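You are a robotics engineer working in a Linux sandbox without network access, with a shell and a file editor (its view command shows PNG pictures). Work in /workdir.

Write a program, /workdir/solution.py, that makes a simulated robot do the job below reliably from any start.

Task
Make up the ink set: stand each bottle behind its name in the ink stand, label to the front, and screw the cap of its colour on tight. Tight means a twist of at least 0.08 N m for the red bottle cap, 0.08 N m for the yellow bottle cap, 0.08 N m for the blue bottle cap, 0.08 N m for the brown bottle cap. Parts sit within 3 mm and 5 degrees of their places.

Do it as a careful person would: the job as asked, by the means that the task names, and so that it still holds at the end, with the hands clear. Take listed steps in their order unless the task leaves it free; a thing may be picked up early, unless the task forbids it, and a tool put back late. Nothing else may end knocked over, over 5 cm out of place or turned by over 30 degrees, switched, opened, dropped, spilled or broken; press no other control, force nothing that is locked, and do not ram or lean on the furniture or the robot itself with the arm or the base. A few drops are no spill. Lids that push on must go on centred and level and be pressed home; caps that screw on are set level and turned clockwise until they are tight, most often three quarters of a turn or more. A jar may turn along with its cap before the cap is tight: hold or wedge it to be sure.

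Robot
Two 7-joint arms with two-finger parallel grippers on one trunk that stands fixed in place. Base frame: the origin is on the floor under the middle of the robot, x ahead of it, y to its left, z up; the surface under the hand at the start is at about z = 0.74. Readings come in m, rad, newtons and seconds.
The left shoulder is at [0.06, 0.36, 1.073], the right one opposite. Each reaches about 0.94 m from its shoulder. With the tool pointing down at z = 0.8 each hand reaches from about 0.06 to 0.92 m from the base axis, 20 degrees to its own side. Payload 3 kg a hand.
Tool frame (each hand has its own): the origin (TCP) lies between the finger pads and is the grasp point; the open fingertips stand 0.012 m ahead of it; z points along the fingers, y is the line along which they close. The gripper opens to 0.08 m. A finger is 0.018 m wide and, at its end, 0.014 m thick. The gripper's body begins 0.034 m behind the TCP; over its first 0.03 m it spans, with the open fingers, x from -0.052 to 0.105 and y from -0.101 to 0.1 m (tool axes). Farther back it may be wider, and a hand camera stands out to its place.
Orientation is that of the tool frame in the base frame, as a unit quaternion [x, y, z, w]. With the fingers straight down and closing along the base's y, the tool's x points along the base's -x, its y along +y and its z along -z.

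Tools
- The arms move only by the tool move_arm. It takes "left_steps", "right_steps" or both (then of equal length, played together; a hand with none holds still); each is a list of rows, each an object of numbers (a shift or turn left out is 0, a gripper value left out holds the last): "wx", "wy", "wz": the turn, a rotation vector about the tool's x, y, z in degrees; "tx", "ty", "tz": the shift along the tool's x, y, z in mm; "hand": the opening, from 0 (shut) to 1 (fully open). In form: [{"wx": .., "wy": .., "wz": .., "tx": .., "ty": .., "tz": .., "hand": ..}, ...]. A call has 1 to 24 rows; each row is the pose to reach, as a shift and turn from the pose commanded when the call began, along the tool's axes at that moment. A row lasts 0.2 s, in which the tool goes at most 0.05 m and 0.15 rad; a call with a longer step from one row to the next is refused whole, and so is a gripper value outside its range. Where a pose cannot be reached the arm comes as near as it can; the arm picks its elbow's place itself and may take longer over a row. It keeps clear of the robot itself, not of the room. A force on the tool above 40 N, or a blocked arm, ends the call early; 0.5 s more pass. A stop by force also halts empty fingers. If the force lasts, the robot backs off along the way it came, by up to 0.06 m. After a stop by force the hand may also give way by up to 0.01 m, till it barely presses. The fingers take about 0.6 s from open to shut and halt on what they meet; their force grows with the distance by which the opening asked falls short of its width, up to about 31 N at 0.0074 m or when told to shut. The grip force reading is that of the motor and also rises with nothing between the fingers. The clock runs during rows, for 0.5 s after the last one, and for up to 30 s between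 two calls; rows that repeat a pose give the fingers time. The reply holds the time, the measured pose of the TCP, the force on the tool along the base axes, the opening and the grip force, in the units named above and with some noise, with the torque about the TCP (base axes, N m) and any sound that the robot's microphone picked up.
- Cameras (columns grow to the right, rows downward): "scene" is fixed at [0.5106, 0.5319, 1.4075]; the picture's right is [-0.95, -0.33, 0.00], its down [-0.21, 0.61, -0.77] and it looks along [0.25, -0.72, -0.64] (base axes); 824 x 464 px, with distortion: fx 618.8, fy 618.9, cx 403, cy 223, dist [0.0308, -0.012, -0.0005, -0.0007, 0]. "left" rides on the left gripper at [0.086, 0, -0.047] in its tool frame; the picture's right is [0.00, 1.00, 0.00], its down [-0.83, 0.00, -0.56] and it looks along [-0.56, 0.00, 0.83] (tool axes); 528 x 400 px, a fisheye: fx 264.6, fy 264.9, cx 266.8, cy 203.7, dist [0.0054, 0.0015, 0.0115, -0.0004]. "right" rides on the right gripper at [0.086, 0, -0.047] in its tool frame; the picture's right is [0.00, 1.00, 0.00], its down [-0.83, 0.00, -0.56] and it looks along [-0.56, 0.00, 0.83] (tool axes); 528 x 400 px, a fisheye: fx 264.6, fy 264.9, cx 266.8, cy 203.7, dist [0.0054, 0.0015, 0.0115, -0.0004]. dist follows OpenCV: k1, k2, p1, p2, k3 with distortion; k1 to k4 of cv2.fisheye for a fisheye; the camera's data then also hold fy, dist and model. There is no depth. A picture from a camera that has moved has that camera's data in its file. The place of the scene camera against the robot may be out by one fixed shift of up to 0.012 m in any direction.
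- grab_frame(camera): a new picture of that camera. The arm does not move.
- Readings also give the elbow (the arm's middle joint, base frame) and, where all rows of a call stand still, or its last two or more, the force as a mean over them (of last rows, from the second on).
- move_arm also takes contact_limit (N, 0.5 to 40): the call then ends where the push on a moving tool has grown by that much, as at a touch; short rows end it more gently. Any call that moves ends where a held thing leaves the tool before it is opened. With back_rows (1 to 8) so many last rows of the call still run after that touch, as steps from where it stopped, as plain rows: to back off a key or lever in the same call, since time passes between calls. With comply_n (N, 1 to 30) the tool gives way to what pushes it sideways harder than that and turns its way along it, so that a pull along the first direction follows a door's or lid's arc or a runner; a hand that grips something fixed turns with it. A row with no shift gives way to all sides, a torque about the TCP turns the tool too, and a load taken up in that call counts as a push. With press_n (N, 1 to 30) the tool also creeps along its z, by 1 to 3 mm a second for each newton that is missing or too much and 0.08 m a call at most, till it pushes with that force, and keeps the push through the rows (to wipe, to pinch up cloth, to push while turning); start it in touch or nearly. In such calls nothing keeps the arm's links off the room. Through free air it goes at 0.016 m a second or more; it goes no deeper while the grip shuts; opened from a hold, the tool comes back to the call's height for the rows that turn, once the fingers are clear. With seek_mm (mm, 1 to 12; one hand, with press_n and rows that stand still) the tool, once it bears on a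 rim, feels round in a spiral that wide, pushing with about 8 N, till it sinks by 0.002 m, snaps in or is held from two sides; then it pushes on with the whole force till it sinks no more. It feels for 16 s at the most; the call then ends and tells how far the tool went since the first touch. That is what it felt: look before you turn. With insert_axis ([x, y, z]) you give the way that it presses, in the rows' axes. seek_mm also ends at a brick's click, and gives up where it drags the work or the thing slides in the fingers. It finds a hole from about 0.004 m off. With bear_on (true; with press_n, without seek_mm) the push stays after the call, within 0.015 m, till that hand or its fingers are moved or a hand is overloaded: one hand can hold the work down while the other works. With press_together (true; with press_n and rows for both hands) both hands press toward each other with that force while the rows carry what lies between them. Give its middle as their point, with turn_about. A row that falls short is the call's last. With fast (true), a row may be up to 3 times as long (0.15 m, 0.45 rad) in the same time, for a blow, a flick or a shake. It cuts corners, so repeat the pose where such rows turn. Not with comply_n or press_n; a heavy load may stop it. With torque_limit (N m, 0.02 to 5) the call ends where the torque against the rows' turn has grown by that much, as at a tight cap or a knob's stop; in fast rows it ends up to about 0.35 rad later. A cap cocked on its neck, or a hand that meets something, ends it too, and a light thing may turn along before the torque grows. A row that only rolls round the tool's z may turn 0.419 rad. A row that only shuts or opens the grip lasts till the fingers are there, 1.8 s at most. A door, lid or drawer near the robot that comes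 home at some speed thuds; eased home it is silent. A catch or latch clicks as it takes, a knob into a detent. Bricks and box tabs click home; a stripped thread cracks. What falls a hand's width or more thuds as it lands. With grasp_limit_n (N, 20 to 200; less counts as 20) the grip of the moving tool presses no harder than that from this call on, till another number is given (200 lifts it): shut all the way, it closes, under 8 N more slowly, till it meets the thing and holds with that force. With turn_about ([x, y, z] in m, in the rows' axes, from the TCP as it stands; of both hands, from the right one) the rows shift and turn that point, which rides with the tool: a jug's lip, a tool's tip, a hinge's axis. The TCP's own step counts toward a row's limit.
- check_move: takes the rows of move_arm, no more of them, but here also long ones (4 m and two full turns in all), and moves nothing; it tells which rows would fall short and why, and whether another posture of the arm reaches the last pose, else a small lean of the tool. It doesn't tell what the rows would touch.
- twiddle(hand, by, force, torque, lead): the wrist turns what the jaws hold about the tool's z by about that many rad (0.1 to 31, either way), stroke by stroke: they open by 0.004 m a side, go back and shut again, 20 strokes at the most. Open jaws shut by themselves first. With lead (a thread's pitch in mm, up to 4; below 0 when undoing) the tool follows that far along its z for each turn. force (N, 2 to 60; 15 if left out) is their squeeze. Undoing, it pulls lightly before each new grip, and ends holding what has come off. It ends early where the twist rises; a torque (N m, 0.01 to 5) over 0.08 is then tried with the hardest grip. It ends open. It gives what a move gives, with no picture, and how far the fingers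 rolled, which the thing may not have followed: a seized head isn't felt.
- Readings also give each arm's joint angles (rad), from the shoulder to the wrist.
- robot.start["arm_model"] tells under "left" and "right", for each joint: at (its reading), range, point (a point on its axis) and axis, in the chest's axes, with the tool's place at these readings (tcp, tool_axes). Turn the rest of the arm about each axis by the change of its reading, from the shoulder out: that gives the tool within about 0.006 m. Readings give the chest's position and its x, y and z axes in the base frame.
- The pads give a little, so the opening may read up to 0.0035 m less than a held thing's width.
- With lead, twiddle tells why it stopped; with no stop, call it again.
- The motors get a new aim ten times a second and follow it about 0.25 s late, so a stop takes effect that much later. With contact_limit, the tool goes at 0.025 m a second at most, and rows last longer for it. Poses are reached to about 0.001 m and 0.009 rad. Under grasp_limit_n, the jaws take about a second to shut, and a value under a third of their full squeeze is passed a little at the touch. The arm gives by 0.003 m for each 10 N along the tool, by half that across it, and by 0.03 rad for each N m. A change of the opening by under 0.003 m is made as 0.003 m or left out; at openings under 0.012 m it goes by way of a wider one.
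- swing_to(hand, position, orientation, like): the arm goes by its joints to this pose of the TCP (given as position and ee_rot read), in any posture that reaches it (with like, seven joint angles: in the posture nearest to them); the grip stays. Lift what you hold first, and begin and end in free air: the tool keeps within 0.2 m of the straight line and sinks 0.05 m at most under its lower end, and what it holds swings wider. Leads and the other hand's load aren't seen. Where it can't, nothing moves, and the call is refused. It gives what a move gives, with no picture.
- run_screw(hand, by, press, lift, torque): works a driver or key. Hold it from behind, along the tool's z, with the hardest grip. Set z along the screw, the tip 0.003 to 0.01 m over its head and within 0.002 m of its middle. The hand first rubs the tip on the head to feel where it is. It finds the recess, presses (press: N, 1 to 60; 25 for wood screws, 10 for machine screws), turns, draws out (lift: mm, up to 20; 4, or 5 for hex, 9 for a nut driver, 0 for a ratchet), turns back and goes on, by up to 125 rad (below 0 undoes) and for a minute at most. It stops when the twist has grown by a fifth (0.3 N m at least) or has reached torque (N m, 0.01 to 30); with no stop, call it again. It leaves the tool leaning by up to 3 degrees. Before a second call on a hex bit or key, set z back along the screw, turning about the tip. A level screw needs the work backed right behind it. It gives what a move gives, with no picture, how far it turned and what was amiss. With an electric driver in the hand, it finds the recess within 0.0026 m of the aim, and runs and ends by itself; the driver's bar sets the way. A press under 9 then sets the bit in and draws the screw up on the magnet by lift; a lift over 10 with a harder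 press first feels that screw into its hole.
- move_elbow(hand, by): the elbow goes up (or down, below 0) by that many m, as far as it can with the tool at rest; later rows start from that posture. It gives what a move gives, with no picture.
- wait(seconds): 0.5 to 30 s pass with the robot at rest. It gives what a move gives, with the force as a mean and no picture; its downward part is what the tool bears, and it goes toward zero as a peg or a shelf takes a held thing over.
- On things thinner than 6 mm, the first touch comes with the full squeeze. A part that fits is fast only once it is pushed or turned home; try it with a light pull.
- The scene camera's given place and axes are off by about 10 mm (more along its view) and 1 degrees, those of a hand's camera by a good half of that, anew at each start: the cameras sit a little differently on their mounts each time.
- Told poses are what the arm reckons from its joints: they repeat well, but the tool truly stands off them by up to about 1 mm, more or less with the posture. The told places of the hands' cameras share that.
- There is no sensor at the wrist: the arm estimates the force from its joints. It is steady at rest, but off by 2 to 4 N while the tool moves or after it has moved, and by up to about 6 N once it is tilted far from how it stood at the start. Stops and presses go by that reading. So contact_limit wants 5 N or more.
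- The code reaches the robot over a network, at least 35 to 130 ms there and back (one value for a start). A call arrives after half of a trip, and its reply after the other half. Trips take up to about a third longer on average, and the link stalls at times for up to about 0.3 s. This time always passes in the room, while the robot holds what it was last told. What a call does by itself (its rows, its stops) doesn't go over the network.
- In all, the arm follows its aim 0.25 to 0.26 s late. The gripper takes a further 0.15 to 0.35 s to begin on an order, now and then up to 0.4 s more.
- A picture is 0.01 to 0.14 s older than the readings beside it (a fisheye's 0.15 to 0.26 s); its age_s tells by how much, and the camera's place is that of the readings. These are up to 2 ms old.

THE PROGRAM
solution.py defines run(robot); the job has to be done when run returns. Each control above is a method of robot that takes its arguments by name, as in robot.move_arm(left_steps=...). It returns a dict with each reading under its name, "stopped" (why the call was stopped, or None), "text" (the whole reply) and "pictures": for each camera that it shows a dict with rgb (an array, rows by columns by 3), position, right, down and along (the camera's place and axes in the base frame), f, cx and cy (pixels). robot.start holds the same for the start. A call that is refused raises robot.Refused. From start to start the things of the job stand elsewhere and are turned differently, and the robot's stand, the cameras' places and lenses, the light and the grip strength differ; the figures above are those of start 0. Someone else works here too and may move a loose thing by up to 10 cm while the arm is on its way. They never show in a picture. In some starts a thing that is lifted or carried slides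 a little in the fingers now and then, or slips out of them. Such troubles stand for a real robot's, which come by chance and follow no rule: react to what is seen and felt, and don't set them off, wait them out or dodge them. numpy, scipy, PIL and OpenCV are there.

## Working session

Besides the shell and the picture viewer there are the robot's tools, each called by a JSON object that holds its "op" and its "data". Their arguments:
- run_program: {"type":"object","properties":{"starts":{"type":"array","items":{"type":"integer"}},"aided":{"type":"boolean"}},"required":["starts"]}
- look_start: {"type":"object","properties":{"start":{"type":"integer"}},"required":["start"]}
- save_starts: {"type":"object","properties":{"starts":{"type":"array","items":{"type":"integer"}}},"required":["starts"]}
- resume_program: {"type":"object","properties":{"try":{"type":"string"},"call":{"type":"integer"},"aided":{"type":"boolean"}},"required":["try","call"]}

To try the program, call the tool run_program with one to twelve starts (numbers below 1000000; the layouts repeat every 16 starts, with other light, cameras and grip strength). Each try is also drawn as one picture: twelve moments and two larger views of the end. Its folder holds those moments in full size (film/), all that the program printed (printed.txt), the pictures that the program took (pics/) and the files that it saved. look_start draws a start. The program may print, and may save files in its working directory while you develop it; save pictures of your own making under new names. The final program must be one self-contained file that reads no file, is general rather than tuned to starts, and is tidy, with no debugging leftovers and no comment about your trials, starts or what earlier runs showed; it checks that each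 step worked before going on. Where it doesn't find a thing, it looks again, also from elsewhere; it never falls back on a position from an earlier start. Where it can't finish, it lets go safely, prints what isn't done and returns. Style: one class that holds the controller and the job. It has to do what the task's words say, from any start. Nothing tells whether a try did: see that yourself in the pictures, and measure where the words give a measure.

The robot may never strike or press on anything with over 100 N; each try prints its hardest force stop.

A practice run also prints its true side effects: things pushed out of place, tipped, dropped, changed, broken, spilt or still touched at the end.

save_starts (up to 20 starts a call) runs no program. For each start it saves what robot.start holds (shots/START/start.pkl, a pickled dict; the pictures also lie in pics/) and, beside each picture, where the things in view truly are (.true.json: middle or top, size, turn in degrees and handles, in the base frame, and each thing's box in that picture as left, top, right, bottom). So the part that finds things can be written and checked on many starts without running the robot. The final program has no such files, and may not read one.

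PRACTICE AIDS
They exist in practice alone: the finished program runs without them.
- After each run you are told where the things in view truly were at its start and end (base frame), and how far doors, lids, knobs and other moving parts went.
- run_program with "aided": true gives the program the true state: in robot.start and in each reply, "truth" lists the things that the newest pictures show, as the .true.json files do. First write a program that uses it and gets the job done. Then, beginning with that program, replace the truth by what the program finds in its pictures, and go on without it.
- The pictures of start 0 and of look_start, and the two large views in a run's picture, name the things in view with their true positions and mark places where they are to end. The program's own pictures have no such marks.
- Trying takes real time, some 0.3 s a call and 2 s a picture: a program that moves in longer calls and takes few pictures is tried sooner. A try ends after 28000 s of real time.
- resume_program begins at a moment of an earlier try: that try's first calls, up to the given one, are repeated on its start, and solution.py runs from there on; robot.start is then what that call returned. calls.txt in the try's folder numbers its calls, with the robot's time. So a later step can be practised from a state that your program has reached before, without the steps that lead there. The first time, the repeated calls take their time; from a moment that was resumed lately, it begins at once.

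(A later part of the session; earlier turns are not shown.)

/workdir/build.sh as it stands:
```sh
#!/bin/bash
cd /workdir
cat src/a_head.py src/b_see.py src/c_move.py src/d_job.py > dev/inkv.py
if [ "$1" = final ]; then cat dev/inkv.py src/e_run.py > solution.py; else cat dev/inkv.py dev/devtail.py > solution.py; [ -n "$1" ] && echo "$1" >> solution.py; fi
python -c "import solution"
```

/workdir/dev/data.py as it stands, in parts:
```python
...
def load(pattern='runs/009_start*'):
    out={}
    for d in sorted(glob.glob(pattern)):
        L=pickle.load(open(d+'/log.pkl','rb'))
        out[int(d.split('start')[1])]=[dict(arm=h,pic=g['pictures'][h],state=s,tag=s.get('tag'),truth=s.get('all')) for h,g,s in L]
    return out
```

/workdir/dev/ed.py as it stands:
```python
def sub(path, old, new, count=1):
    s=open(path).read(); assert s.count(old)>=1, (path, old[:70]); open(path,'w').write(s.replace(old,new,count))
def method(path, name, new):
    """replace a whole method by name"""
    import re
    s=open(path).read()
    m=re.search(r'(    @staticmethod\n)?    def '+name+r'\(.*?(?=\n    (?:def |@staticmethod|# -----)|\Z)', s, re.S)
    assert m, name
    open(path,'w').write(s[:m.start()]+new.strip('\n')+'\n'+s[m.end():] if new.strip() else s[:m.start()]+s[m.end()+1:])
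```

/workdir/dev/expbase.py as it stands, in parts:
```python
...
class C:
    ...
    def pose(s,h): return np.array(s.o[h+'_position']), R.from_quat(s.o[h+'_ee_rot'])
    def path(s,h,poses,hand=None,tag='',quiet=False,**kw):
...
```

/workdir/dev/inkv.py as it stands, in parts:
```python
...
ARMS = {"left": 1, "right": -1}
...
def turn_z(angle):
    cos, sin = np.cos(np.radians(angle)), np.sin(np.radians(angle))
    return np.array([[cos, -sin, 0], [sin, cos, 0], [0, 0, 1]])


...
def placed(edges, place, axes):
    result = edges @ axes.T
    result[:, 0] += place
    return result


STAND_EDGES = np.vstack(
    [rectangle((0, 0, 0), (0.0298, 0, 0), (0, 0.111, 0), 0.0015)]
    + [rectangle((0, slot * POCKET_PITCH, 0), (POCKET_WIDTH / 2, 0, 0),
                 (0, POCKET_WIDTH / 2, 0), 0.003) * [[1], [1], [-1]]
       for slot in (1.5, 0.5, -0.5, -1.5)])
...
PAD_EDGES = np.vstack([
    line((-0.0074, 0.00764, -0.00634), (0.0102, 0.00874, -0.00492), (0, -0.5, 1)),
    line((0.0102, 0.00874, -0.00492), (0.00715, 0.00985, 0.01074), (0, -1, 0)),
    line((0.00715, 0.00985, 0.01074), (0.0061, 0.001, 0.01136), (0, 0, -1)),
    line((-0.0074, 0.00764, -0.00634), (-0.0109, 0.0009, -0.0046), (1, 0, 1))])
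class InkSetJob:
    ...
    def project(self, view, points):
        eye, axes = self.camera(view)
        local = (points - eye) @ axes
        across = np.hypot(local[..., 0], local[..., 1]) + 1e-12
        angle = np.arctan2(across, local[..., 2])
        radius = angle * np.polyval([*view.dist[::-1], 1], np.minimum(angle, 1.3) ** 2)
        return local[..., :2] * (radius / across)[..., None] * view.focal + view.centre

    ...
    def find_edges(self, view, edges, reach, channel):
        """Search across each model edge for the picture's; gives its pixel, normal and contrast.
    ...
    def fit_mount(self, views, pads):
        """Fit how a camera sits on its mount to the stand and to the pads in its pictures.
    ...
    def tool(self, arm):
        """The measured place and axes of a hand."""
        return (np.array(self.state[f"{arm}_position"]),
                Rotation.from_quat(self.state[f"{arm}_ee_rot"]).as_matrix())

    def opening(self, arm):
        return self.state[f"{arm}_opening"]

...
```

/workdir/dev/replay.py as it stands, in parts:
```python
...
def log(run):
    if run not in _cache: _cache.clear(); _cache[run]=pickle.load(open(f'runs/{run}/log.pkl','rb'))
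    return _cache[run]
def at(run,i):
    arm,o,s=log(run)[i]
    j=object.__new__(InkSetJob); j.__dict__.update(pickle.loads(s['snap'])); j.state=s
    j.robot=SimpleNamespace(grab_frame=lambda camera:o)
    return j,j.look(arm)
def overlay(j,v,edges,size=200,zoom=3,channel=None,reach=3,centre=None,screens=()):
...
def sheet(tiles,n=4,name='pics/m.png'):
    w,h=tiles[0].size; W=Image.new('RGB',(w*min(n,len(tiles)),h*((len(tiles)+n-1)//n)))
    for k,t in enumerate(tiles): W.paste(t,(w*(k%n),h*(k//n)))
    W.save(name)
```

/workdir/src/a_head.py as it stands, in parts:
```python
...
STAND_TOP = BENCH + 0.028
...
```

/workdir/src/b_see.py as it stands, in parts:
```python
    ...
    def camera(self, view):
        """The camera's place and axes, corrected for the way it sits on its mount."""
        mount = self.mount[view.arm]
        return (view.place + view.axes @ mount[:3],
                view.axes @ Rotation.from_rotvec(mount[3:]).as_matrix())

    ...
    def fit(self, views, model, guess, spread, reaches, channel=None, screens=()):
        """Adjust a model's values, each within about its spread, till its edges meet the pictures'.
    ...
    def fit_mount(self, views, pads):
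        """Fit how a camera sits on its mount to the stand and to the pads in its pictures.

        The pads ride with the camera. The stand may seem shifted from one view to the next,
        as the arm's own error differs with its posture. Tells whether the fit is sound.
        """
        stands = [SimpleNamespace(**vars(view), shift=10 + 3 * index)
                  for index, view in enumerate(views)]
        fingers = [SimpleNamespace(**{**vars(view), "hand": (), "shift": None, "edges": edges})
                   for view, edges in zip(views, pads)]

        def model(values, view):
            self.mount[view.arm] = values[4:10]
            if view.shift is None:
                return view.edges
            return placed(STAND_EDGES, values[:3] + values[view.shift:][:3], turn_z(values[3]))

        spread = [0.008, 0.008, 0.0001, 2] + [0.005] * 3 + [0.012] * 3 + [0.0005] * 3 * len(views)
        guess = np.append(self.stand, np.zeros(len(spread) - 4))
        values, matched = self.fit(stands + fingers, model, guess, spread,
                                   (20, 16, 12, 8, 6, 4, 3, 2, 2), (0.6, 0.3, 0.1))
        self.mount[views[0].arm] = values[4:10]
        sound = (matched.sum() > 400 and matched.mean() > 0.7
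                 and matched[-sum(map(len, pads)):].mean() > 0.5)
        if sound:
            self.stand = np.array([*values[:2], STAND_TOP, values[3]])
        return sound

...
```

```bash
cd /workdir && grep -B6 -A22 "NOT SEEN" runs/016_start51/trace.txt | cut -c1-200; echo; grep -vE "LOOK_FROM|stand view|PICK = True|RELEASE|CHECK_BOTTLE.*True" runs/016_start60/trace.txt | cut -c1-190 | sed -n '20,125p'
```

```text
 190.2   measure view31 red bottle fit([627.3 293.5 740.2] h151.0 tilt[ 0. -0.] n44 1.00)
 190.2   measure view31 red bottle fit([627.2 293.6 740.4] h150.9 tilt[ 0.3 -0.1] n44 1.00)
 190.2  PICK = True 
 199.3  measure view32 red bottle None
 199.3  measure_best view32 red bottle None
 199.3  TRUE SLIDE red bottle view32 [ -3.6  -0.8 -12. ] tilt 0
 199.3  LOAD NOT SEEN view32 [0. 0. 0.] [ 0. -0.  0.]
 202.4   MOVE left False [679.9 229.5 807.3   9.9   0.1   0. ] err [ 0.4 -0.2 12.9] [ 0.1 -0.  -0.1] F [1.1, 0.7, -1.1] Tz 0.08 op 0.0182 stopped in row 4 (left hand): the force on the tool changed by
 202.4  LOWER [679.9 229.5 808.3   9.9   0.1   0. ] = 0.0119 
 205.3  RELEASE loose 0.0420 = None 
 205.3  PLAN (red bottle) = plan(red bottle left home [680.2 229.4 809.6 -30.    8.    0. ] -> [780.1 107.6 817.6 -29.9   8.    0. ]) cpu 0.0
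 211.3   measure view34 red bottle fit([676.9 228.3 740. ] h-9.8 tilt[-0.  0.] n44 1.00)
 214.8   measure view35 red bottle fit([676.5 228.  740.4] h-9.5 tilt[0. 0.] n44 1.00)
 214.8   measure view35 red bottle fit([676.9 227.6 740.5] h-9.9 tilt[-0.5  0.3] n44 1.00)
 214.8  PICK = True 
 219.4  measure view36 red bottle fit([780.4 107.3 777.5] h-1.0 tilt[-0.8 -0.3] n44 1.00)
 219.4  stand view36 [ 0.5  0.2  0.  -0. ]
 220.8  TRUE OFFSET red bottle left [781.  108.  817.9 -20.4   7.7   0. ] [0. 0.] -90.0 0 z 0.808
 223.4   MOVE left False [781.  108.  816.9 -20.4   7.7   0. ] err [ 0.1 -0.1 18.3] [-0.1  0.3  0. ] F [1.4, -1.6, -1.0] Tz 0.3 op 0.0186 stopped in row 9 (left hand): the force on the tool changed by
 223.4  LOWER [781.  108.  817.9 -20.4   7.7   0. ] = 0.0173 
 228.2  LOWER [781.  108.  817.9 -20.4   7.7   0. ] = -0.0001 
 231.1  RELEASE placed 0.0370 = None 
 231.1   measure view37 red bottle fit([780.4 108.  748. ] h0.1 tilt[0. 0.] n44 1.00)
 231.1  CHECK_BOTTLE view37 red bottle = True 
 231.1  PLAN (red cap,yellow cap,blue cap,brown cap) = plan(yellow cap left home [614.9  31.7 754.  -30.    0.    0. ] -> [780.7  55.8 825.  -19.9   0.    0. ]) cpu 0.2
 238.1   measure view39 yellow cap fit([614.3  31.4 740. ] h0.0 tilt[-0.  0.] n36 1.00)
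 241.5   measure view40 yellow cap fit([614.1  31.4 740.2] h0.0 tilt[-0.  0.] n25 1.00)
 241.5   measure view40 yellow cap fit([614.2  31.3 740.2] h0.0 tilt[-0.2  0.2] n25 1.00)
 241.5  PICK = True 

  92.8  TRUE OFFSET red bottle left [879.5 107.8 818.9  -1.7  20.9   0. ] [0. 1.] -92.0 0 z 0.808
  95.3   MOVE left False [879.5 107.8 817.9  -1.7  20.9   0. ] err [ 0.2  0.1 19.1] [ 0.2 -0.3 -0.2] F [-0.9, -1.9, -0.1] Tz 0.22 op 0.0187 stopped in row 9 (left hand): the force on the too
  95.3  LOWER [879.5 107.8 818.9  -1.7  20.9   0. ] = 0.0181 
 100.2  LOWER [879.5 107.8 818.9  -1.7  20.9   0. ] = 0.0003 
 103.1   measure view16 red bottle fit([879.4 107.1 747.9] h-0.1 tilt[-0.  0.] n44 1.00)
 103.1  PLAN (yellow bottle,blue bottle,brown bottle) = plan(yellow bottle left spot [ 783.6   36.7  808.5 -124.9    0.     0. ] -> [779.8  49.5 808.5   0.1   0.    0. ]) cpu 0.2
 112.9   measure view18 yellow bottle fit([783.8  37.2 740. ] h-125.0 tilt[0. 0.] n44 1.00)
 116.7   measure view19 yellow bottle fit([783.7  37.3 740.2] h-125.0 tilt[0. 0.] n44 1.00)
 116.7   measure view19 yellow bottle fit([783.5  37.1 740.4] h-125.0 tilt[0.3 0.4] n44 1.00)
 122.6  measure view20 yellow bottle fit([780.9  49.2 751.3] h5.5 tilt[-1.  -0.2] n44 1.00)
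 122.6  SLID view20 [ 0.9 -0.1 -0.4] [-0.1 -0.3  5.3]
 126.3  LOWER [779.1  49.8 809.   -5.3   0.2   0. ] = 0.0002 
 129.0  PLAN (yellow bottle,blue bottle,brown bottle) = plan(yellow bottle left home [779.8  48.9 811.3 -30.   27.    0. ] -> [879.8  55.7 819.3 -29.9  27.    0. ]) cpu 0.1
 135.4   measure view22 yellow bottle fit([779.4  49.1 740. ] h0.0 tilt[-0.  0.] n44 1.00)
 139.3   measure view23 yellow bottle fit([779.4  49.3 740.1] h0.2 tilt[0. 0.] n44 1.00)
 139.3   measure view23 yellow bottle fit([779.8  48.9 740.1] h-0.2 tilt[-0.3  0.2] n44 1.00)
 143.4  measure view24 yellow bottle fit([880.8  55.5 776.1] h-0.3 tilt[-0.6  0.4] n35 0.80)
 144.7  TRUE OFFSET yellow bottle left [879.   56.3 818.6 -29.8  26.9   0. ] [-1.  1.] -90.0 0 z 0.808
 148.9  LOWER [879.   56.3 818.6 -29.8  26.9   0. ] = 0.0003 
 151.9   measure view25 yellow bottle fit([878.8  56.2 748.3] h-0.1 tilt[-0.  0.] n44 1.00)
 151.9  PLAN (blue bottle,brown bottle) = plan(blue bottle left spot [706.  166.6 808.5  89.7   0.    0. ] -> [778.6  90.3 808.5 -30.1   0.    0. ]) cpu 0.2
 161.6   measure view27 blue bottle fit([705.9 165.8 740. ] h119.5 tilt[0. 0.] n44 1.00)
 165.5   measure view28 blue bottle fit([706.3 165.6 740.3] h120.1 tilt[-0.  0.] n44 1.00)
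 165.5   measure view28 blue bottle fit([706.5 165.7 740.2] h119.8 tilt[-0.1  0.1] n44 1.00)
 171.4  measure view29 blue bottle fit([780.1  89.9 751. ] h-0.5 tilt[-0.3 -0.1] n44 1.00)
 171.4  SLID view29 [ 1.5 -0.2 -0.7] [ 0.  -0.5 -0.4]
 175.1  LOWER [778.   90.4 809.6 -30.1  -0.7   0. ] = -0.0006 
 177.8  PLAN (blue bottle,brown bottle) = plan(blue bottle left home [779.   90.5 811.5 -20.2  39.    0. ] -> [878.6   4.2 819.5 -20.1  39.    0. ]) cpu 0.0
 184.1   measure view31 blue bottle fit([778.6  90.9 740. ] h-1.0 tilt[-0.  0.] n44 1.00)
 187.6   measure view32 blue bottle fit([778.5  90.8 739.9] h-0.3 tilt[0. 0.] n44 1.00)
 187.6   measure view32 blue bottle fit([779.3  90.2 740.2] h-1.0 tilt[-1.1  0.5] n44 1.00)
 192.1  measure view33 blue bottle fit([879.3   3.2 777.1] h-1.2 tilt[-1.5  1.1] n42 0.95)
 193.4  TRUE OFFSET blue bottle left [878.4   4.3 819.6 -19.5  39.    0. ] [0. 1.] -90.0 0 z 0.808
 197.7  LOWER [878.4   4.3 819.6 -19.5  39.    0. ] = 0.0002 
 200.2   measure view34 blue bottle fit([878.5   3.8 748.3] h0.2 tilt[-0.  0.] n44 1.00)
 200.2  PLAN (brown bottle) = plan(brown bottle left spot [819.4 185.8 808.5  32.5   0.    0. ] -> [778.1  50.  808.5   0.1   0.    0. ]) cpu 0.2
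 207.8   measure view36 brown bottle fit([819.8 185.4 740. ] h32.5 tilt[-0.  0.] n44 1.00)
 211.6   measure view37 brown bottle fit([819.8 185.4 740. ] h32.5 tilt[-0.  0.] n44 1.00)
 211.6   measure view37 brown bottle fit([820.  185.4 740.1] h32.2 tilt[-0.3 -0.1] n44 1.00)
 215.9  measure view38 brown bottle fit([778.7  50.  751.8] h-0.4 tilt[-0.2 -0.1] n44 1.00)
 219.6  LOWER [778.   50.1 808.3   0.1   0.1   0. ] = -0.0000 
 222.3  PLAN (brown bottle) = plan(brown bottle right home [777.9  49.9 811.3  19.8  27.    0. ] -> [878.3 -47.8 819.3  20.1  27.    0. ]) cpu 0.0
 236.3   measure view40 brown bottle fit([781.2  52.3 740. ] h-0.0 tilt[ 0. -0.] n44 1.00)
 240.2   measure view41 brown bottle fit([781.2  52.  740.6] h-1.1 tilt[0. 0.] n35 0.80)
 240.2   measure view41 brown bottle fit([779.8  51.5 740.7] h-1.2 tilt[1.3 0.5] n35 0.80)
 244.9  measure view42 brown bottle fit([877.3 -47.6 778.2] h0.2 tilt[1.3 0.6] n35 0.80)
 246.2  TRUE OFFSET brown bottle right [878.5 -47.9 819.5  20.9  27.    0. ] [-3. -1.] -89.0 0 z 0.808
 248.5   MOVE right False [878.5 -47.9 818.5  20.9  27.    0. ] err [ 0.4 -0.1 20.8] [ 0.1  0.2 -0.2] F [-0.1, 1.6, 0.5] Tz 0.01 op 0.019 stopped in row 8 (right hand): the force on the tool
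 248.5  LOWER [878.5 -47.9 819.5  20.9  27.    0. ] = 0.0198 
 249.7  measure view43 brown bottle fit([876.6 -48.7 775.5] h-0.2 tilt[1.8 0.8] n35 0.80)
 252.2  TRUE OFFSET brown bottle right [878.5 -47.9 819.5  20.9  27.    0. ] [-3. -1.] -89.0 1 z 0.808
 254.5   MOVE right False [878.5 -47.9 818.5  20.9  27.    0. ] err [-0.3 -0.2 21.1] [ 0.2 -0.  -0. ] F [0.1, 2.3, 2.6] Tz -0.02 op 0.019 stopped in row 8 (right hand): the force on the tool
 254.5  LOWER [878.5 -47.9 819.5  20.9  27.    0. ] = 0.0201 
 255.7  measure view44 brown bottle fit([877.1 -48.1 775.7] h0.6 tilt[1.3 0.5] n37 0.84)
 258.2  TRUE OFFSET brown bottle right [879.7 -47.4 819.5  20.9  27.    0. ] [-2.  0.] -89.0 1 z 0.808
 260.5   MOVE right False [879.7 -47.4 818.5  20.9  27.    0. ] err [ 0.3  0.3 20.9] [-0.4  0.1 -0.2] F [0.0, 1.0, 1.8] Tz 0.15 op 0.019 stopped in row 8 (right hand): the force on the tool 
 260.5  LOWER [879.7 -47.4 819.5  20.9  27.    0. ] = 0.0199 
 261.7  measure view45 brown bottle fit([876.6 -48.1 775.7] h0.5 tilt[1.9 0.8] n35 0.80)
 261.7  SLID view45 [-0.8 -0.3  0.1] [-0.3  0.7 -0. ]
 263.1  TRUE OFFSET brown bottle right [877.1 -48.4 819.4  21.   27.8   0. ] [-5. -2.] -89.0 0 z 0.807
 265.6   MOVE right False [877.1 -48.4 818.4  21.   27.8   0. ] err [ 0.4 -0.5 21. ] [-0.  -0.3 -0.1] F [1.3, -1.5, -0.1] Tz 0.16 op 0.019 stopped in row 9 (right hand): the force on the too
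 265.6  LOWER [877.1 -48.4 819.4  21.   27.8   0. ] = 0.0200 
 266.8  measure view46 brown bottle fit([874.6 -49.3 775.6] h-0.1 tilt[1.9 1. ] n35 0.80)
 268.0  TRUE OFFSET brown bottle right [877.9 -46.7 819.4  21.   27.8   0. ] [-4. -1.] -89.0 0 z 0.808
 270.4   MOVE right False [877.9 -46.7 818.4  21.   27.8   0. ] err [ 0.5  0.2 20.7] [ 0.3 -0.   0.2] F [-0.3, 1.2, 1.1] Tz 0.04 op 0.019 stopped in row 9 (right hand): the force on the tool
 270.4  LOWER [877.9 -46.7 819.4  21.   27.8   0. ] = 0.0197 
 271.6  measure view47 brown bottle fit([874.4 -48.  775.7] h-0.1 tilt[2.5 1.2] n35 0.80)
 271.6  SLID view47 [-1.2 -0.4  0. ] [-0.4  1.1 -0.1]
 275.3  TRUE OFFSET brown bottle right [878.7 -49.2 819.4  21.1  28.9   0. ] [-3. -3.] -89.0 0 z 0.808
 277.7   MOVE right False [878.7 -49.2 818.4  21.1  28.9   0. ] err [ 0.3  0.7 21.1] [-0.2  0.1  0.3] F [-0.2, 0.6, -1.3] Tz -0.02 op 0.019 stopped in row 9 (right hand): the force on the to
 277.7  LOWER [878.7 -49.2 819.4  21.1  28.9   0. ] = 0.0201 
 278.9  measure view48 brown bottle fit([877.1 -49.2 775.5] h0.6 tilt[ 0.9 -0. ] n35 0.80)
 281.3  TRUE OFFSET brown bottle right [880.7 -47.1 819.4  21.1  28.9   0. ] [-1. -1.] -89.0 0 z 0.808
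 284.1   MOVE right False [880.7 -47.1 818.4  21.1  28.9   0. ] err [ 0.9  0.  19.4] [ 0.4 -0.3  0.1] F [0.3, 0.5, -1.0] Tz 0.03 op 0.0187 stopped in row 11 (right hand): the force on the to
 284.1  LOWER [880.7 -47.1 819.4  21.1  28.9   0. ] = 0.0184 
 287.7   MOVE right False [880.7 -47.1 818.4  21.1  28.9   0. ] err [ 0.1  0.2 17.3] [-0.2  0.2 -0.1] F [0.6, 0.8, -4.4] Tz -0.08 op 0.019 stopped in row 5 (right hand): the force on the too
 287.7  LOWER [880.7 -47.1 819.4  21.1  28.9   0. ] = 0.0163 
 292.5  LOWER [880.7 -47.1 819.4  21.1  28.9   0. ] = 0.0015 
 295.3   measure view49 brown bottle fit([879.1 -47.4 751.1] h-0.5 tilt[-0.  0.] n44 1.00)
 295.3  CHECK_BOTTLE view49 brown bottle = False 
 457.7  PLAN (red cap,yellow cap,blue cap) = plan(blue cap right home [ 702.1  -61.5  757.    20.    39.  -180. ] -> [ 878.2    4.2  828.    20.1   39.  -180. ]) cpu 0.1
 471.9   measure view99 blue cap fit([698.8 -61.8 740. ] h0.0 tilt[0. 0.] n24 0.67)
 475.2   measure view100 blue cap fit([698.3 -61.4 740. ] h0.0 tilt[ 0. -0.] n20 0.61)
 475.2   measure view100 blue cap fit([698.3 -61.5 739.9] h0.0 tilt[2.7 1. ] n23 0.72)
 482.1  measure view101 blue cap fit([877.1   4.1 828.9] h0.0 tilt[5.  1.8] n28 0.85)
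 483.4  TRUE OFFSET blue cap right [ 879.7    5.6  828.1   20.1   39.2 -180. ] [3. 2.] -105.0 0 z 0.831
 485.7   MOVE right False [ 879.7    5.6  825.1   20.1   39.2 -180. ] err [ 0.5  0.3 10.6] [ 0.  -0.1 -0.3] F [0.0, 1.9, -0.1] Tz -0.14 op 0.0265 stopped in row 8 (right hand): the force on 
 485.7  LOWER [ 879.7    5.6  828.1   20.1   39.2 -180. ] = 0.0076 
 486.9  measure view102 blue cap fit([877.9   5.2 826.8] h0.0 tilt[3.3 1.2] n18 0.56)
 488.2  TRUE OFFSET blue cap right [ 879.8    5.7  828.1   20.1   39.2 -180. ] [4. 2.] -105.0 0 z 0.83
 490.6   MOVE right False [ 879.8    5.7  825.1   20.1   39.2 -180. ] err [ 0.1 -0.3 10.4] [-0.   0.1  0.2] F [0.3, 2.1, 0.9] Tz -0.05 op 0.0265 stopped in row 9 (right hand): the force on t
 490.6  LOWER [ 879.8    5.7  828.1   20.1   39.2 -180. ] = 0.0074 
 491.8  measure view103 blue cap fit([878.7   5.7 826.9] h0.0 tilt[4.3 1.4] n21 0.66)
 495.4  TRUE OFFSET blue cap right [ 880.9    6.1  828.1   20.1   39.2 -180. ] [6. 2.] -106.0 0 z 0.83
 497.7   MOVE right False [ 880.9    6.1  825.1   20.1   39.2 -180. ] err [ 1.  -0.3 10.4] [0.  0.2 0.1] F [0.8, 1.4, 1.4] Tz -0.03 op 0.0265 stopped in row 8 (right hand): the force on the 
 497.7  LOWER [ 880.9    6.1  828.1   20.1   39.2 -180. ] = 0.0074 
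 498.9  measure view104 blue cap fit([879.5   6.6 826.9] h0.0 tilt[6.1 2.2] n26 0.79)
 498.9  SLID view104 [-0.8 -0.   0.2] [-1.3  3.6 -0.2]
 500.2  TRUE OFFSET blue cap right [ 878.2    4.7  827.9   20.1   43.  -180. ] [2. 2.] -105.0 4 z 0.831
 502.3   MOVE right False [ 878.2    4.7  824.9   20.1   43.  -180. ] err [-0.4  0.3 11.3] [ 0.1 -0.2 -0.1] F [-0.6, 1.1, 1.6] Tz -0.01 op 0.0265 stopped in row 7 (right hand): the force on 
 502.3  LOWER [ 878.2    4.7  827.9   20.1   43.  -180. ] = 0.0083 
 503.5  measure view105 blue cap fit([878.    5.  825.5] h0.0 tilt[3.2 1.3] n27 0.82)
 503.5  TRUE SLIDE blue cap view105 [-0.9 -1.1 -0.2] tilt 3
 504.8  TRUE OFFSET blue cap right [ 879.     6.2  827.9   20.1   43.  -180. ] [4. 3.] -105.0 3 z 0.831
 507.0   MOVE right False [ 879.     6.2  824.9   20.1   43.  -180. ] err [ 0.7 -0.3 11. ] [-0.1  0.3 -0.1] F [-0.4, -0.2, 0.2] Tz -0.06 op 0.0265 stopped in row 8 (right hand): the force on
 507.0  LOWER [ 879.     6.2  827.9   20.1   43.  -180. ] = 0.0080 
```

```bash
cd /workdir && cat > dev/r7.py <<'E'
import sys; sys.path.insert(0,'dev')
from replay import *
run='016_start53'
for i0 in (2,6):
    vs=[];pads=[]
    for i in range(i0,i0+4):
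        j,v=at(run,i); vs.append(v); arm=v.arm
        pad = placed(PAD_EDGES, (0, j.opening(arm) / 2, 0), np.eye(3))
        pads.append(placed(np.vstack([pad, pad * (1, -1, 1)]), *j.tool(arm)))
    f=j.fit
    def spy(*a,**k):
        r=f(*a,**k); print(r[0]*1000,r[1].sum(),r[1].mean(),r[1][-160:].mean()); spy.r=r; return r
    j.fit=spy
    j.fit_mount(vs,pads)
s=spy.r[0]
sheet([overlay(j,v,np.vstack([placed(STAND_EDGES,s[:3],turn_z(s[3])),p]),size=400,zoom=2,channel=(0.7,0.3,0),centre=np.array([264,200])) for v,p in zip(vs[:2],pads)],2)
E
python dev/r7.py
```

```text
[ 779.5    30.73  768.   -272.6    -3.17   -3.26    6.56    0.96   -4.9    11.28   -0.08   -0.05    0.07    0.09   -0.     -0.02    0.06    0.     -0.02   -0.09    0.03   -0.04] 1092 0.8863636363636364 0.16875
[779.15  30.64 767.94 -19.31  -3.67  -5.11   6.49  -4.12  -1.79   7.68  -0.31   0.34  -0.49  -0.02  -0.16  -0.24   0.27  -0.12  -0.29   0.04  -0.08  -0.46] 1121 0.9099025974025974 0.35
```

View /workdir/pics/m.png

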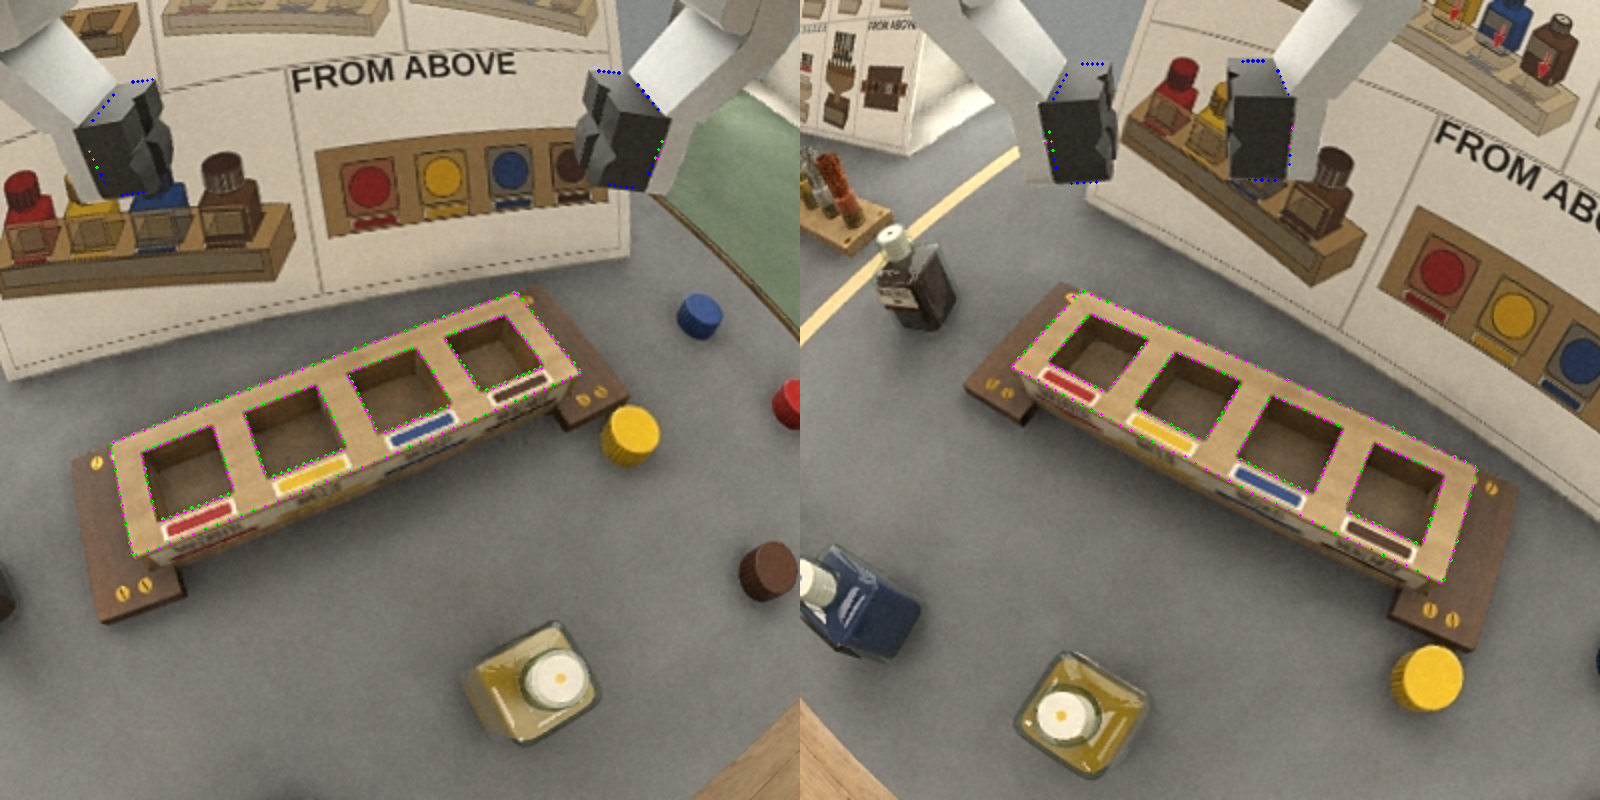

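```bash
cd /workdir && cat > dev/t8.py <<'E'
import sys,glob,os; sys.path.insert(0,'dev')
from replay import *
import time
runs=sorted(os.path.basename(r) for r in glob.glob('runs/'+sys.argv[1]))
for run in runs:
  for arm,i0 in (('right',2),('left',6)):
    if log(run)[i0][0]!=arm: continue
    vs=[];pads=[]
    for i in range(i0,i0+4):
        j,v=at(run,i); vs.append(v)
        pad = placed(PAD_EDGES, (0, j.opening(arm) / 2, 0), np.eye(3))
        pads.append(placed(np.vstack([pad, pad * (1, -1, 1)]), *j.tool(arm)))
    f=j.fit; R=[]
    def spy(*a,**k):
        r=f(*a,**k); R.append(r); return r
    j.fit=spy
    ok=j.fit_mount(vs,pads)
    old=at(run,10)[0].mount[arm] if len(log(run))>10 else 0*j.mount[arm]
    d=(j.mount[arm]-old)*1000
    print(run[4:],arm[0],ok,np.round(j.stand[:2]*1e3,1),'d',np.round(d,1),'pad %.2f %.2f st %.2f'%(R[0][1][-160:].mean(),R[-1][1][-160:].mean(),R[-1][1][:-160].mean()),'shift',np.round(R[-1][0][10:].reshape(4,-1)[:,:3].mean(0)*1000,1),np.round(abs(R[-1][0][10:]).max()*1000,1))
E
cat > /tmp/e1.py <<'E'
import sys; sys.path.insert(0,'dev')
from ed import *
A,B,C,D=['src/a_head.py','src/b_see.py','src/c_move.py','src/d_job.py']
sub(B,'''[0.0005] * 3 * len(views)
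        guess = np.append(self.stand, np.zeros(len(spread) - 4))
        values, matched = self.fit(stands + fingers, model, guess, spread,
                                   (20, 16, 12, 8, 6, 4, 3, 2, 2), (0.6, 0.3, 0.1))
''','''[0.001] * 3 * len(views)
        values = np.append(self.stand, np.zeros(len(spread) - 4))
        for chosen in (fingers, stands, fingers + stands):
            values, matched = self.fit(chosen, model, values, spread,
                                       (20, 16, 12, 8, 6, 4, 3, 2, 2), (0.6, 0.3, 0.1))
''')
E
cat > /tmp/e1.py <<'E'
import sys; sys.path.insert(0,'dev')
from ed import *
A,B,C,D=['src/a_head.py','src/b_see.py','src/c_move.py','src/d_job.py']
sub(B,'''        spread = [0.008, 0.008, 0.0001, 2] + [0.005] * 3 + [0.012] * 3 + [0.0005] * 3 * len(views)
        guess = np.append(self.stand, np.zeros(len(spread) - 4))
        values, matched = self.fit(stands + fingers, model, guess, spread,
                                   (20, 16, 12, 8, 6, 4, 3, 2, 2), (0.6, 0.3, 0.1))
''','''        spread = np.array([0.008, 0.008, 0.0001, 2] + [0.005] * 3 + [0.012] * 3
                          + [0.001] * 3 * len(views))
        values = np.append(self.stand, np.zeros(len(spread) - 4))
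        reaches, channel = (20, 16, 12, 8, 6, 4, 3, 2, 2), (0.6, 0.3, 0.1)
        values, _ = self.fit(fingers, model, values, spread, reaches, channel)
        held_fast = np.concatenate([spread[:4], spread[4:10] / 1000, spread[10:] * 2])
        values, _ = self.fit(stands, model, values, held_fast, reaches[:5], channel)
        values, matched = self.fit(stands + fingers, model, values, spread, reaches[4:], channel)
''')
E
python /tmp/e1.py; ./build.sh; python dev/t8.py '016*'
```

```text
start48 r False [826. -64.] d [  8.5  -3.5 -11.4   1.7  -1.1   3.4] pad 0.31 0.31 st 0.99 shift [-0.1 -0.   5.9] 11.6
start48 l True [831.6 -69. ] d [-0.2 -0.2  0.1 -2.1  0.7 -1.5] pad 0.98 0.98 st 1.00 shift [0.  0.  0.4] 0.6
start49 r True [730.1 -69.4] d [-0.   0.1  0.   1.3 -0.5 -1.7] pad 0.81 0.84 st 0.99 shift [ 0.1  0.  -0.4] 0.7
start49 l True [730.7 -70.2] d [ 0.3 -0.1  0.2 -1.2 -2.8  0.6] pad 0.91 0.91 st 0.99 shift [ 0.  -0.  -0.2] 0.7
start50 r True [830.1  29.5] d [ 0.3 -0.1  0.3 -1.1 -2.4  3.6] pad 0.90 0.88 st 1.00 shift [ 0.1 -0.2 -0.4] 1.3
start51 r True [780.8  30.6] d [-0.2 -0.1  0.2  0.6  1.9 -2.1] pad 0.81 0.84 st 0.99 shift [ 0.1  0.  -0.4] 0.6
start51 l True [780.2  29.9] d [ 0.1  0.2  0.1  1.8 -1.2  0.4] pad 0.91 0.93 st 0.99 shift [-0.  -0.  -0.6] 1.0
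start52 r True [780.5 129.4] d [ 0.3  0.1  0.   0.4 -1.5  3.2] pad 0.78 0.78 st 0.99 shift [ 0.2  0.  -0.2] 0.5
start52 l True [780.3 129.2] d [ 0.1  0.4  0.5  1.3 -1.   1.7] pad 0.52 0.60 st 0.98 shift [-0.  -0.  -0.8] 1.3
start53 r False [784.  38.] d [-0.3  2.5  5.2  0.8 -4.4  9.4] pad 0.23 0.24 st 0.99 shift [-0.  -0.1  4.6] 5.4
start54 r True [729.8  29.6] d [ 0.3  0.2  0.2  0.8 -2.8  1.3] pad 0.79 0.78 st 0.98 shift [-0.  -0.1 -0.6] 0.7
start54 l True [730.3  29.9] d [-0.1  0.1  0.2  0.   0.5 -1.4] pad 0.93 0.91 st 0.98 shift [ 0.   0.  -0.6] 0.8
start55 r True [830.4  28.9] d [ 0.6  0.1  0.2 -0.4 -5.5  3.4] pad 0.74 0.71 st 1.00 shift [-0.  0. -0.] 0.8
start55 l True [830.4  29.2] d [ 0.2  0.2  0.2  0.8 -2.2  1.5] pad 0.83 0.82 st 1.00 shift [ 0.  -0.  -0.6] 0.9
start56 r True [780.1  79.3] d [ 0.1  0.8  0.7  4.6 -3.1  1.1] pad 0.87 0.84 st 1.00 shift [ 0.1  0.  -1.5] 1.9
start56 l True [780.3  80.2] d [-0.2  0.2  0.1  0.9  1.3 -1.1] pad 0.94 0.94 st 0.99 shift [ 0.   0.  -0.5] 0.8
start57 r True [730.8 -21.5] d [ 0.2  0.   0.5 -1.3 -0.4  2.4] pad 0.81 0.80 st 0.97 shift [ 0.  -0.  -0.4] 0.8
start57 l False [730.5 -21.8] d [ 2.   7.4 -1.5  1.2 -1.3  1.3] pad 0.22 0.22 st 0.89 shift [0. 0. 5.] 6.4
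start58 r False [788. -26.] d [  3.7   6.4 -15.6  -0.8  -1.3  -0.5] pad 0.16 0.16 st 1.00 shift [-0.2  0.1 15.8] 16.4
start58 l True [780.4 -20.3] d [-0.   0.   0.3 -1.3 -0.  -0.4] pad 0.78 0.79 st 1.00 shift [ 0.  -0.  -0.3] 0.7
start60 r True [881.4  30.8] d [-1.  -0.4  0.7 -6.9  6.  -4.7] pad 0.79 0.76 st 1.00 shift [0.1 0.  1.1] 1.6
start60 l True [879.8  29.7] d [-0.1  0.2 -0.   1.9  0.6 -0.7] pad 0.98 0.98 st 1.00 shift [-0.  -0.  -0.7] 1.1
```

```bash
cd /workdir && cat > /tmp/e1.py <<'E'
import sys; sys.path.insert(0,'dev')
from ed import *
A,B,C,D=['src/a_head.py','src/b_see.py','src/c_move.py','src/d_job.py']
method(B,'fit_mount','''
    def fit_mount(self, views, pads):
        """Fit how a camera sits on its mount to the stand and to the pads in its pictures.

        The pads ride with the camera. The stand may seem shifted from one view to the next,
        as the arm's own error differs with its posture. Tells whether the fit is sound.
        """
        stands = [SimpleNamespace(**vars(view), shift=10 + 3 * index)
                  for index, view in enumerate(views)]
        fingers = [SimpleNamespace(**{**vars(view), "hand": (), "shift": None, "edges": edges})
                   for view, edges in zip(views, pads)]

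        def model(values, view):
            self.mount[view.arm] = values[4:10]
            if view.shift is None:
                return view.edges
            return placed(STAND_EDGES, values[:3] + values[view.shift:][:3], turn_z(values[3]))

        spread = np.array([0.008, 0.008, 0.0001, 2] + [0.005] * 3 + [0.012] * 3
                          + [0.0007, 0.0007, 0.0003] * len(views))
        values = np.append(self.stand, np.zeros(len(spread) - 4))
        channel = (0.6, 0.3, 0.1)
        values, _ = self.fit(stands, model, values, spread, (20, 16, 12, 8, 6), channel)
        values, matched = self.fit(stands + fingers * 3, model, values, spread,
                                   (12, 10, 8, 6, 5, 4, 3, 3), channel)
        self.mount[views[0].arm] = values[4:10]
        sound = (matched.sum() > 600 and matched.mean() > 0.7
                 and matched[-sum(map(len, pads)):].mean() > 0.5)
        if sound:
            self.stand = np.array([*values[:2], STAND_TOP, values[3]])
        return sound
''')
E
python /tmp/e1.py; ./build.sh; sed -i 's/R\[-1\]\[1\]\[:-160\]/R[-1][1][:-480]/' dev/t8.py; python dev/t8.py '016*';  python dev/t8.py '01[345]*' | grep ' r '
```

```text
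start48 r True [829.8 -71.2] d [-1.  -0.1  0.7 -1.3  4.7 -5.4] pad 1.00 0.86 st 1.00 shift [ 0.  -0.  -0.4] 0.6
start48 l True [831.6 -68.7] d [-0.3  0.  -0.   0.3  2.  -1.8] pad 1.00 0.98 st 1.00 shift [0. 0. 0.] 0.3
start49 r True [730.3 -69. ] d [-0.3 -0.   0.1 -0.3  2.2 -3.6] pad 1.00 0.94 st 1.00 shift [ 0.   0.  -0.2] 0.5
start49 l True [730.6 -70.1] d [ 0.1 -0.   0.1 -0.5 -1.3  0.1] pad 1.00 0.95 st 1.00 shift [ 0.  -0.  -0.1] 0.6
start50 r True [830.1  29.3] d [ 0.3 -0.1  0.3 -1.4 -2.3  2.5] pad 0.74 0.96 st 1.00 shift [ 0.  -0.  -0.1] 1.0
start51 r True [780.8  30.5] d [-0.  -0.1  0.  -0.2  0.3  0.2] pad 1.00 0.89 st 0.99 shift [ 0.   0.  -0.1] 0.2
start51 l True [780.3  29.9] d [-0.   0.   0.2 -0.8 -0.1  0.3] pad 1.00 0.97 st 0.99 shift [-0.  -0.  -0.2] 0.5
start52 r True [780.8 129.2] d [ 0.5 -0.   0.  -0.1 -3.5  4.9] pad 1.00 0.90 st 1.00 shift [ 0.   0.  -0.1] 0.6
start52 l True [780.4 128.9] d [ 0.8  0.4  0.5 -0.2 -6.1  7.7] pad 1.00 0.79 st 0.98 shift [-0.  -0.  -0.3] 0.9
start53 r True [780.2  30.9] d [-4.5 -4.2  8.5 -4.   0.2  6.1] pad 1.00 0.86 st 1.00 shift [-0.  -0.  -0.6] 0.9
start54 r True [729.9  29.7] d [ 0.   0.   0.3 -1.1 -0.8 -1.5] pad 1.00 0.93 st 0.98 shift [-0.  -0.  -0.2] 0.8
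start54 l True [730.2  30. ] d [-0.3  0.   0.2 -0.7  1.7 -1.7] pad 1.00 0.99 st 0.99 shift [ 0.   0.  -0.3] 0.5
start55 r True [830.2  29.2] d [ 0.3  0.1  0.2 -0.1 -2.8  1.9] pad 1.00 0.82 st 1.00 shift [-0.  0. -0.] 0.6
start55 l True [830.4  29.4] d [-0.   0.   0.2 -0.6 -0.5 -0.3] pad 1.00 0.92 st 1.00 shift [ 0.  -0.  -0.2] 0.4
start56 r True [780.1  79.7] d [-0.3  0.2  0.7 -0.6 -0.4 -1.5] pad 1.00 0.92 st 1.00 shift [ 0.   0.  -0.4] 0.7
start56 l True [780.4  80.3] d [-0.2  0.   0.2 -0.7  2.3 -1.6] pad 1.00 0.99 st 0.99 shift [ 0.   0.  -0.2] 0.4
start57 r True [730.7 -21.8] d [ 0.4 -0.   0.3 -0.9 -2.5  2.5] pad 1.00 0.88 st 0.97 shift [ 0.  -0.  -0.2] 0.5
start57 l True [728.3 -20.3] d [ 0.4  0.2  0.9 -2.1 -4.2  3.1] pad 0.69 0.87 st 0.90 shift [-0.   0.  -0.4] 5.8
start58 r True [780.2 -19.1] d [ 0.   0.   0.1 -0.3 -1.1  0.4] pad 1.00 0.91 st 1.00 shift [-0.   0.  -0.1] 0.7
start58 l True [780.2 -20.2] d [-0.1  0.1  0.1 -0.1  0.8 -0.8] pad 1.00 0.94 st 1.00 shift [ 0.  -0.  -0.2] 0.5
start60 r True [881.4  30. ] d [-0.5  0.1  0.3 -0.3  2.1 -2.6] pad 1.00 0.86 st 1.00 shift [0.  0.  0.2] 0.9
start60 l True [879.7  29.7] d [-0.1 -0.   0.  -0.3  0.9 -1.2] pad 1.00 0.98 st 1.00 shift [-0.  -0.  -0.2] 0.5
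start19 r True [780.4  30.3] d [-0.8  0.7  0.8  2.7 -0.3  1.4] pad 1.00 0.97 st 0.99 shift [ 0.  0. -0.] 0.7
start28 r True [880.4  29.7] d [ 0.5 -0.2  0.5 -1.2 -2.   4.2] pad 1.00 0.88 st 1.00 shift [ 0. -0. -0.] 0.3
start20 r True [780.  130.8] d [-0.8 -0.8  0.2 -2.3  2.  -3.7] pad 1.00 0.94 st 1.00 shift [-0.  -0.  -0.1] 0.6
start21 r True [780.4  31.4] d [-0.4  1.5  0.4  5.7 -2.7  2.2] pad 1.00 0.82 st 0.99 shift [ 0.  -0.   0.3] 0.8
start22 r True [730.4  29.2] d [-0.5 -0.1  1.  -0.1 -0.  -1.7] pad 1.00 0.93 st 0.99 shift [-0.  -0.  -0.2] 0.6
start23 r True [830.5  29.7] d [ 1.1  0.4  0.5 -1.5 -3.6  6.4] pad 1.00 0.79 st 1.00 shift [ 0.   0.  -0.2] 0.8
start24 r True [780.5  79.5] d [-0.2 -1.7  0.9 -3.1 -1.5  0. ] pad 1.00 0.84 st 1.00 shift [ 0.   0.  -0.3] 0.6
start25 r True [730.1 -19.7] d [-0.1  0.1  1.  -0.1 -2.8  0.9] pad 1.00 0.94 st 0.98 shift [-0.  -0.  -0.2] 0.7
start26 r True [780.5 -19. ] d [-1.1 -0.1  0.8  0.9  1.3 -2.4] pad 1.00 0.84 st 1.00 shift [-0.  0. -0.] 0.8
start27 r True [780.8  80.6] d [ 2.6 -0.  -0.5  3.1 -1.5  0.6] pad 1.00 0.81 st 1.00 shift [0.  0.  0.1] 1.0
```

```bash
cd /workdir && cat > dev/t9.py <<'E'
import sys,glob,os; sys.path.insert(0,'dev')
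from replay import *
res={'left':[],'right':[]}
for run in sorted(os.path.basename(r) for r in glob.glob('runs/016*')):
  for arm,i0 in (('right',2),('left',6)):
    if log(run)[i0][0]!=arm: continue
    vs=[];pads=[];mv=[]
    for i in range(i0,i0+4):
        j,v=at(run,i); vs.append(v)
        pad = placed(PAD_EDGES, (0, j.opening(arm) / 2, 0), np.eye(3))
        pads.append(placed(np.vstack([pad, pad * (1, -1, 1)]), *j.tool(arm)))
        p,R=j.tool(arm); mv.append(np.r_[(v.place-p)@R*1000, np.linalg.norm(j.pose[arm][:3]-p)*1000])
    j.fit_mount(vs,pads)
    r=[]
    for v,e in zip(vs,pads):
        px,n,c=j.find_edges(v,e,3,(.6,.3,.1)); r.append(np.median(((px-j.project(v,e[:,0]))*n).sum(-1).reshape(8,5),1))
    res[arm].append(r)
    if run[-2:] in('57','50','53') : print(run,arm,'\n',np.hstack([np.array(mv),r]))
for a in res: print(a,'\n',np.median(res[a],0),'\n',np.std(res[a],0).mean(0))
E
python dev/t9.py
```

```text
016_start50 right 
 [[ 86.31   0.6  -47.94   0.36  -0.11  -0.24  -0.69   0.4   -0.37  -1.46  -1.27   0.93]
 [ 85.67   0.47 -48.     0.67   0.22   0.19   0.     2.17  -0.24  -0.08   0.26  -0.15]
 [ 85.33   0.67 -47.91   0.59  -0.02   0.65   0.18  -0.08   0.08   0.21  -0.19   0.26]
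 [ 85.88   0.74 -48.09   0.3   -0.6   -0.98  -0.09  -0.62   0.16   0.11   0.09  -0.11]]
016_start53 right 
 [[ 86.25   0.25 -47.93   1.61  -0.06   0.11  -0.13   0.01  -0.28  -0.58  -0.56   0.25]
 [ 85.64   0.65 -47.93   0.88  -0.14  -0.12   0.16   1.52   0.11   0.02   0.71  -0.03]
 [ 85.67   0.22 -47.96   0.56   0.32   1.78   1.01  -0.83  -0.98  -0.34   0.59  -0.51]
 [ 85.65   0.86 -47.63   0.44  -0.49  -0.63  -0.1    1.12   1.51   1.57   0.11  -1.57]]
016_start57 right 
 [[ 85.52  -0.64 -47.63   1.21  -1.18   0.94   2.06  -1.19  -0.36   0.01   0.56  -0.48]
 [ 86.08  -0.47 -47.61   1.24  -0.01  -0.12  -0.17   0.67   0.09   0.    -0.41   0.25]
 [ 86.17  -0.08 -47.69   1.03  -1.4   -1.32   0.12  -0.15   0.51   0.36  -0.34   0.63]
 [ 85.88  -0.75 -47.68   0.62   0.08   0.05   0.29  -0.02  -0.44  -0.54  -0.17   0.05]]
016_start57 left 
 [[ 85.86  -0.5  -47.06   1.07   0.24   1.88   0.59  -0.68  -1.22  -1.35   0.02  -0.35]
 [ 86.18  -0.19 -46.81   0.35   0.19   0.29  -0.06   0.4   -0.26  -0.55  -0.32   0.07]
 [ 86.     0.18 -46.97   0.26  -0.64  -0.03   0.36  -0.38  -0.15   0.44   0.58   1.76]
 [ 86.14  -0.05 -46.79   0.21   0.03  -0.35  -0.3   -1.06   0.62  -0.02  -0.62   0.16]]
left 
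 [[-0.21 -0.15  0.11  0.08 -0.2   0.   -0.1  -0.02]
 [ 0.11 -0.03  0.38  0.11  0.24  0.16 -0.13  0.03]
 [-0.02  0.36  0.24 -0.01 -0.38  0.08  0.24  0.03]
 [ 0.05 -0.03  0.23  0.08  0.1  -0.06  0.01  0.08]] 
 [0.39 0.53 0.5  0.76 0.45 0.55 0.59 0.77]
right 
 [[-0.09  0.44 -0.15  0.28 -0.34 -0.84 -0.35  0.1 ]
 [-0.03 -0.09 -0.01 -0.14  0.14 -0.04  0.13  0.05]
 [-0.    0.12  0.13  0.03 -0.04  0.22 -0.01  0.19]
 [-0.13  0.02  0.19 -0.12 -0.06 -0.03 -0.01 -0.09]] 
 [0.6  0.78 0.55 0.84 0.73 0.93 0.59 0.6 ]
```

```bash
cd /workdir && python - <<'E'
import sys,pickle,glob; sys.path.insert(0,'dev')
from replay import *
for f in sorted(glob.glob('shots/*/start.pkl'))[:6]:
    s=pickle.load(open(f,'rb'))
    for arm in ARMS:
        p=s['pictures'][arm]; R=Rotation.from_quat(s[arm+'_ee_rot']).as_matrix()
        print(f,arm,s[arm+'_position'],s[arm+'_ee_rot'],p['position'],p['right'],p['down'],(np.array(p['position'])-s[arm+'_position'])@R*1000)
o=log('016_start57')[6][1]; print(o.keys(), o['text'][:600]); print({k:v for k,v in o['pictures']['left'].items() if k!='rgb'})
E
```

```text
shots/0/start.pkl left [0.5456, 0.1208, 1.0155] [0.0, 1.0, 0.0, 0.0] [0.46 0.12 1.06] [0. 1. 0.] [ 0.83 -0.    0.56] [ 85.5   0.3 -46.9]
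shots/0/start.pkl right [0.5315, -0.3211, 1.0548] [0.0, 1.0, 0.0, 0.0] [ 0.45 -0.32  1.1 ] [0. 1. 0.] [ 0.83 -0.    0.56] [ 85.8   0.6 -48.2]
shots/1/start.pkl left [0.6009, 0.2305, 1.0793] [0.0, 1.0, 0.0, 0.0] [0.52 0.23 1.13] [ 0.  1. -0.] [ 0.83 -0.    0.56] [ 85.6  -0.2 -46.9]
shots/1/start.pkl right [0.441, -0.2717, 1.0793] [0.0, 1.0, 0.0, 0.0] [ 0.36 -0.27  1.13] [ 0.  1. -0.] [ 0.83 -0.    0.56] [ 85.4   0.3 -47.5]
shots/10/start.pkl left [0.5992, 0.3119, 1.005] [0.0, 1.0, 0.0, 0.0] [0.51 0.31 1.05] [-0.  1. -0.] [0.83 0.   0.56] [ 86.2  -0.1 -46.8]
shots/10/start.pkl right [0.5479, -0.2135, 1.0266] [0.0, 1.0, 0.0, 0.0] [ 0.46 -0.21  1.07] [-0.  1. -0.] [0.83 0.   0.56] [ 85.4  -0.7 -48. ]
shots/11/start.pkl left [0.551, 0.3105, 1.0086] [0.0, 1.0, 0.0, -0.001] [0.47 0.31 1.06] [0. 1. 0.] [ 0.83 -0.    0.56] [ 85.69   0.2  -46.53]
shots/11/start.pkl right [0.5126, -0.1771, 1.0502] [0.0, 1.0, 0.0, 0.0] [ 0.43 -0.18  1.1 ] [-0.  1. -0.] [0.83 0.   0.56] [ 86.2  -0.4 -48. ]
shots/12/start.pkl left [0.589, 0.2359, 1.0562] [0.0, 1.0, 0.0, 0.0] [0.5  0.24 1.1 ] [-0.  1. -0.] [0.83 0.   0.56] [ 85.8   0.1 -46.8]
shots/12/start.pkl right [0.5654, -0.2033, 1.0695] [0.0, 1.0, 0.0, 0.0] [ 0.48 -0.2   1.12] [-0.  1. -0.] [0.83 0.   0.56] [ 85.5  -0.2 -46.5]
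shots/13/start.pkl left [0.5942, 0.3157, 1.0395] [0.0, 1.0, 0.0, -0.002] [0.51 0.32 1.09] [-0.  1. -0.] [0.83 0.   0.56] [ 85.69   0.1  -46.46]
shots/13/start.pkl right [0.6166, -0.2349, 1.04] [0.0, 1.0, 0.0, 0.0] [ 0.53 -0.23  1.09] [-0.  1. -0.] [0.83 0.   0.56] [ 85.8   0.7 -48.3]
dict_keys(['stopped', 'text', 'taken', 'truth', 'pictures']) taken
{'position': array([0.68, 0.06, 0.95]), 'right': array([1.  , 0.07, 0.  ]), 'down': array([ 0.05, -0.83,  0.56]), 'along': array([ 0.04, -0.56, -0.83]), 'f': 264.6, 'cx': 266.8, 'cy': 203.7, 'fy': 264.9, 'dist': array([ 0.01,  0.  ,  0.01, -0.  ]), 'model': 'fisheye', 'age_s': 0.197}
```

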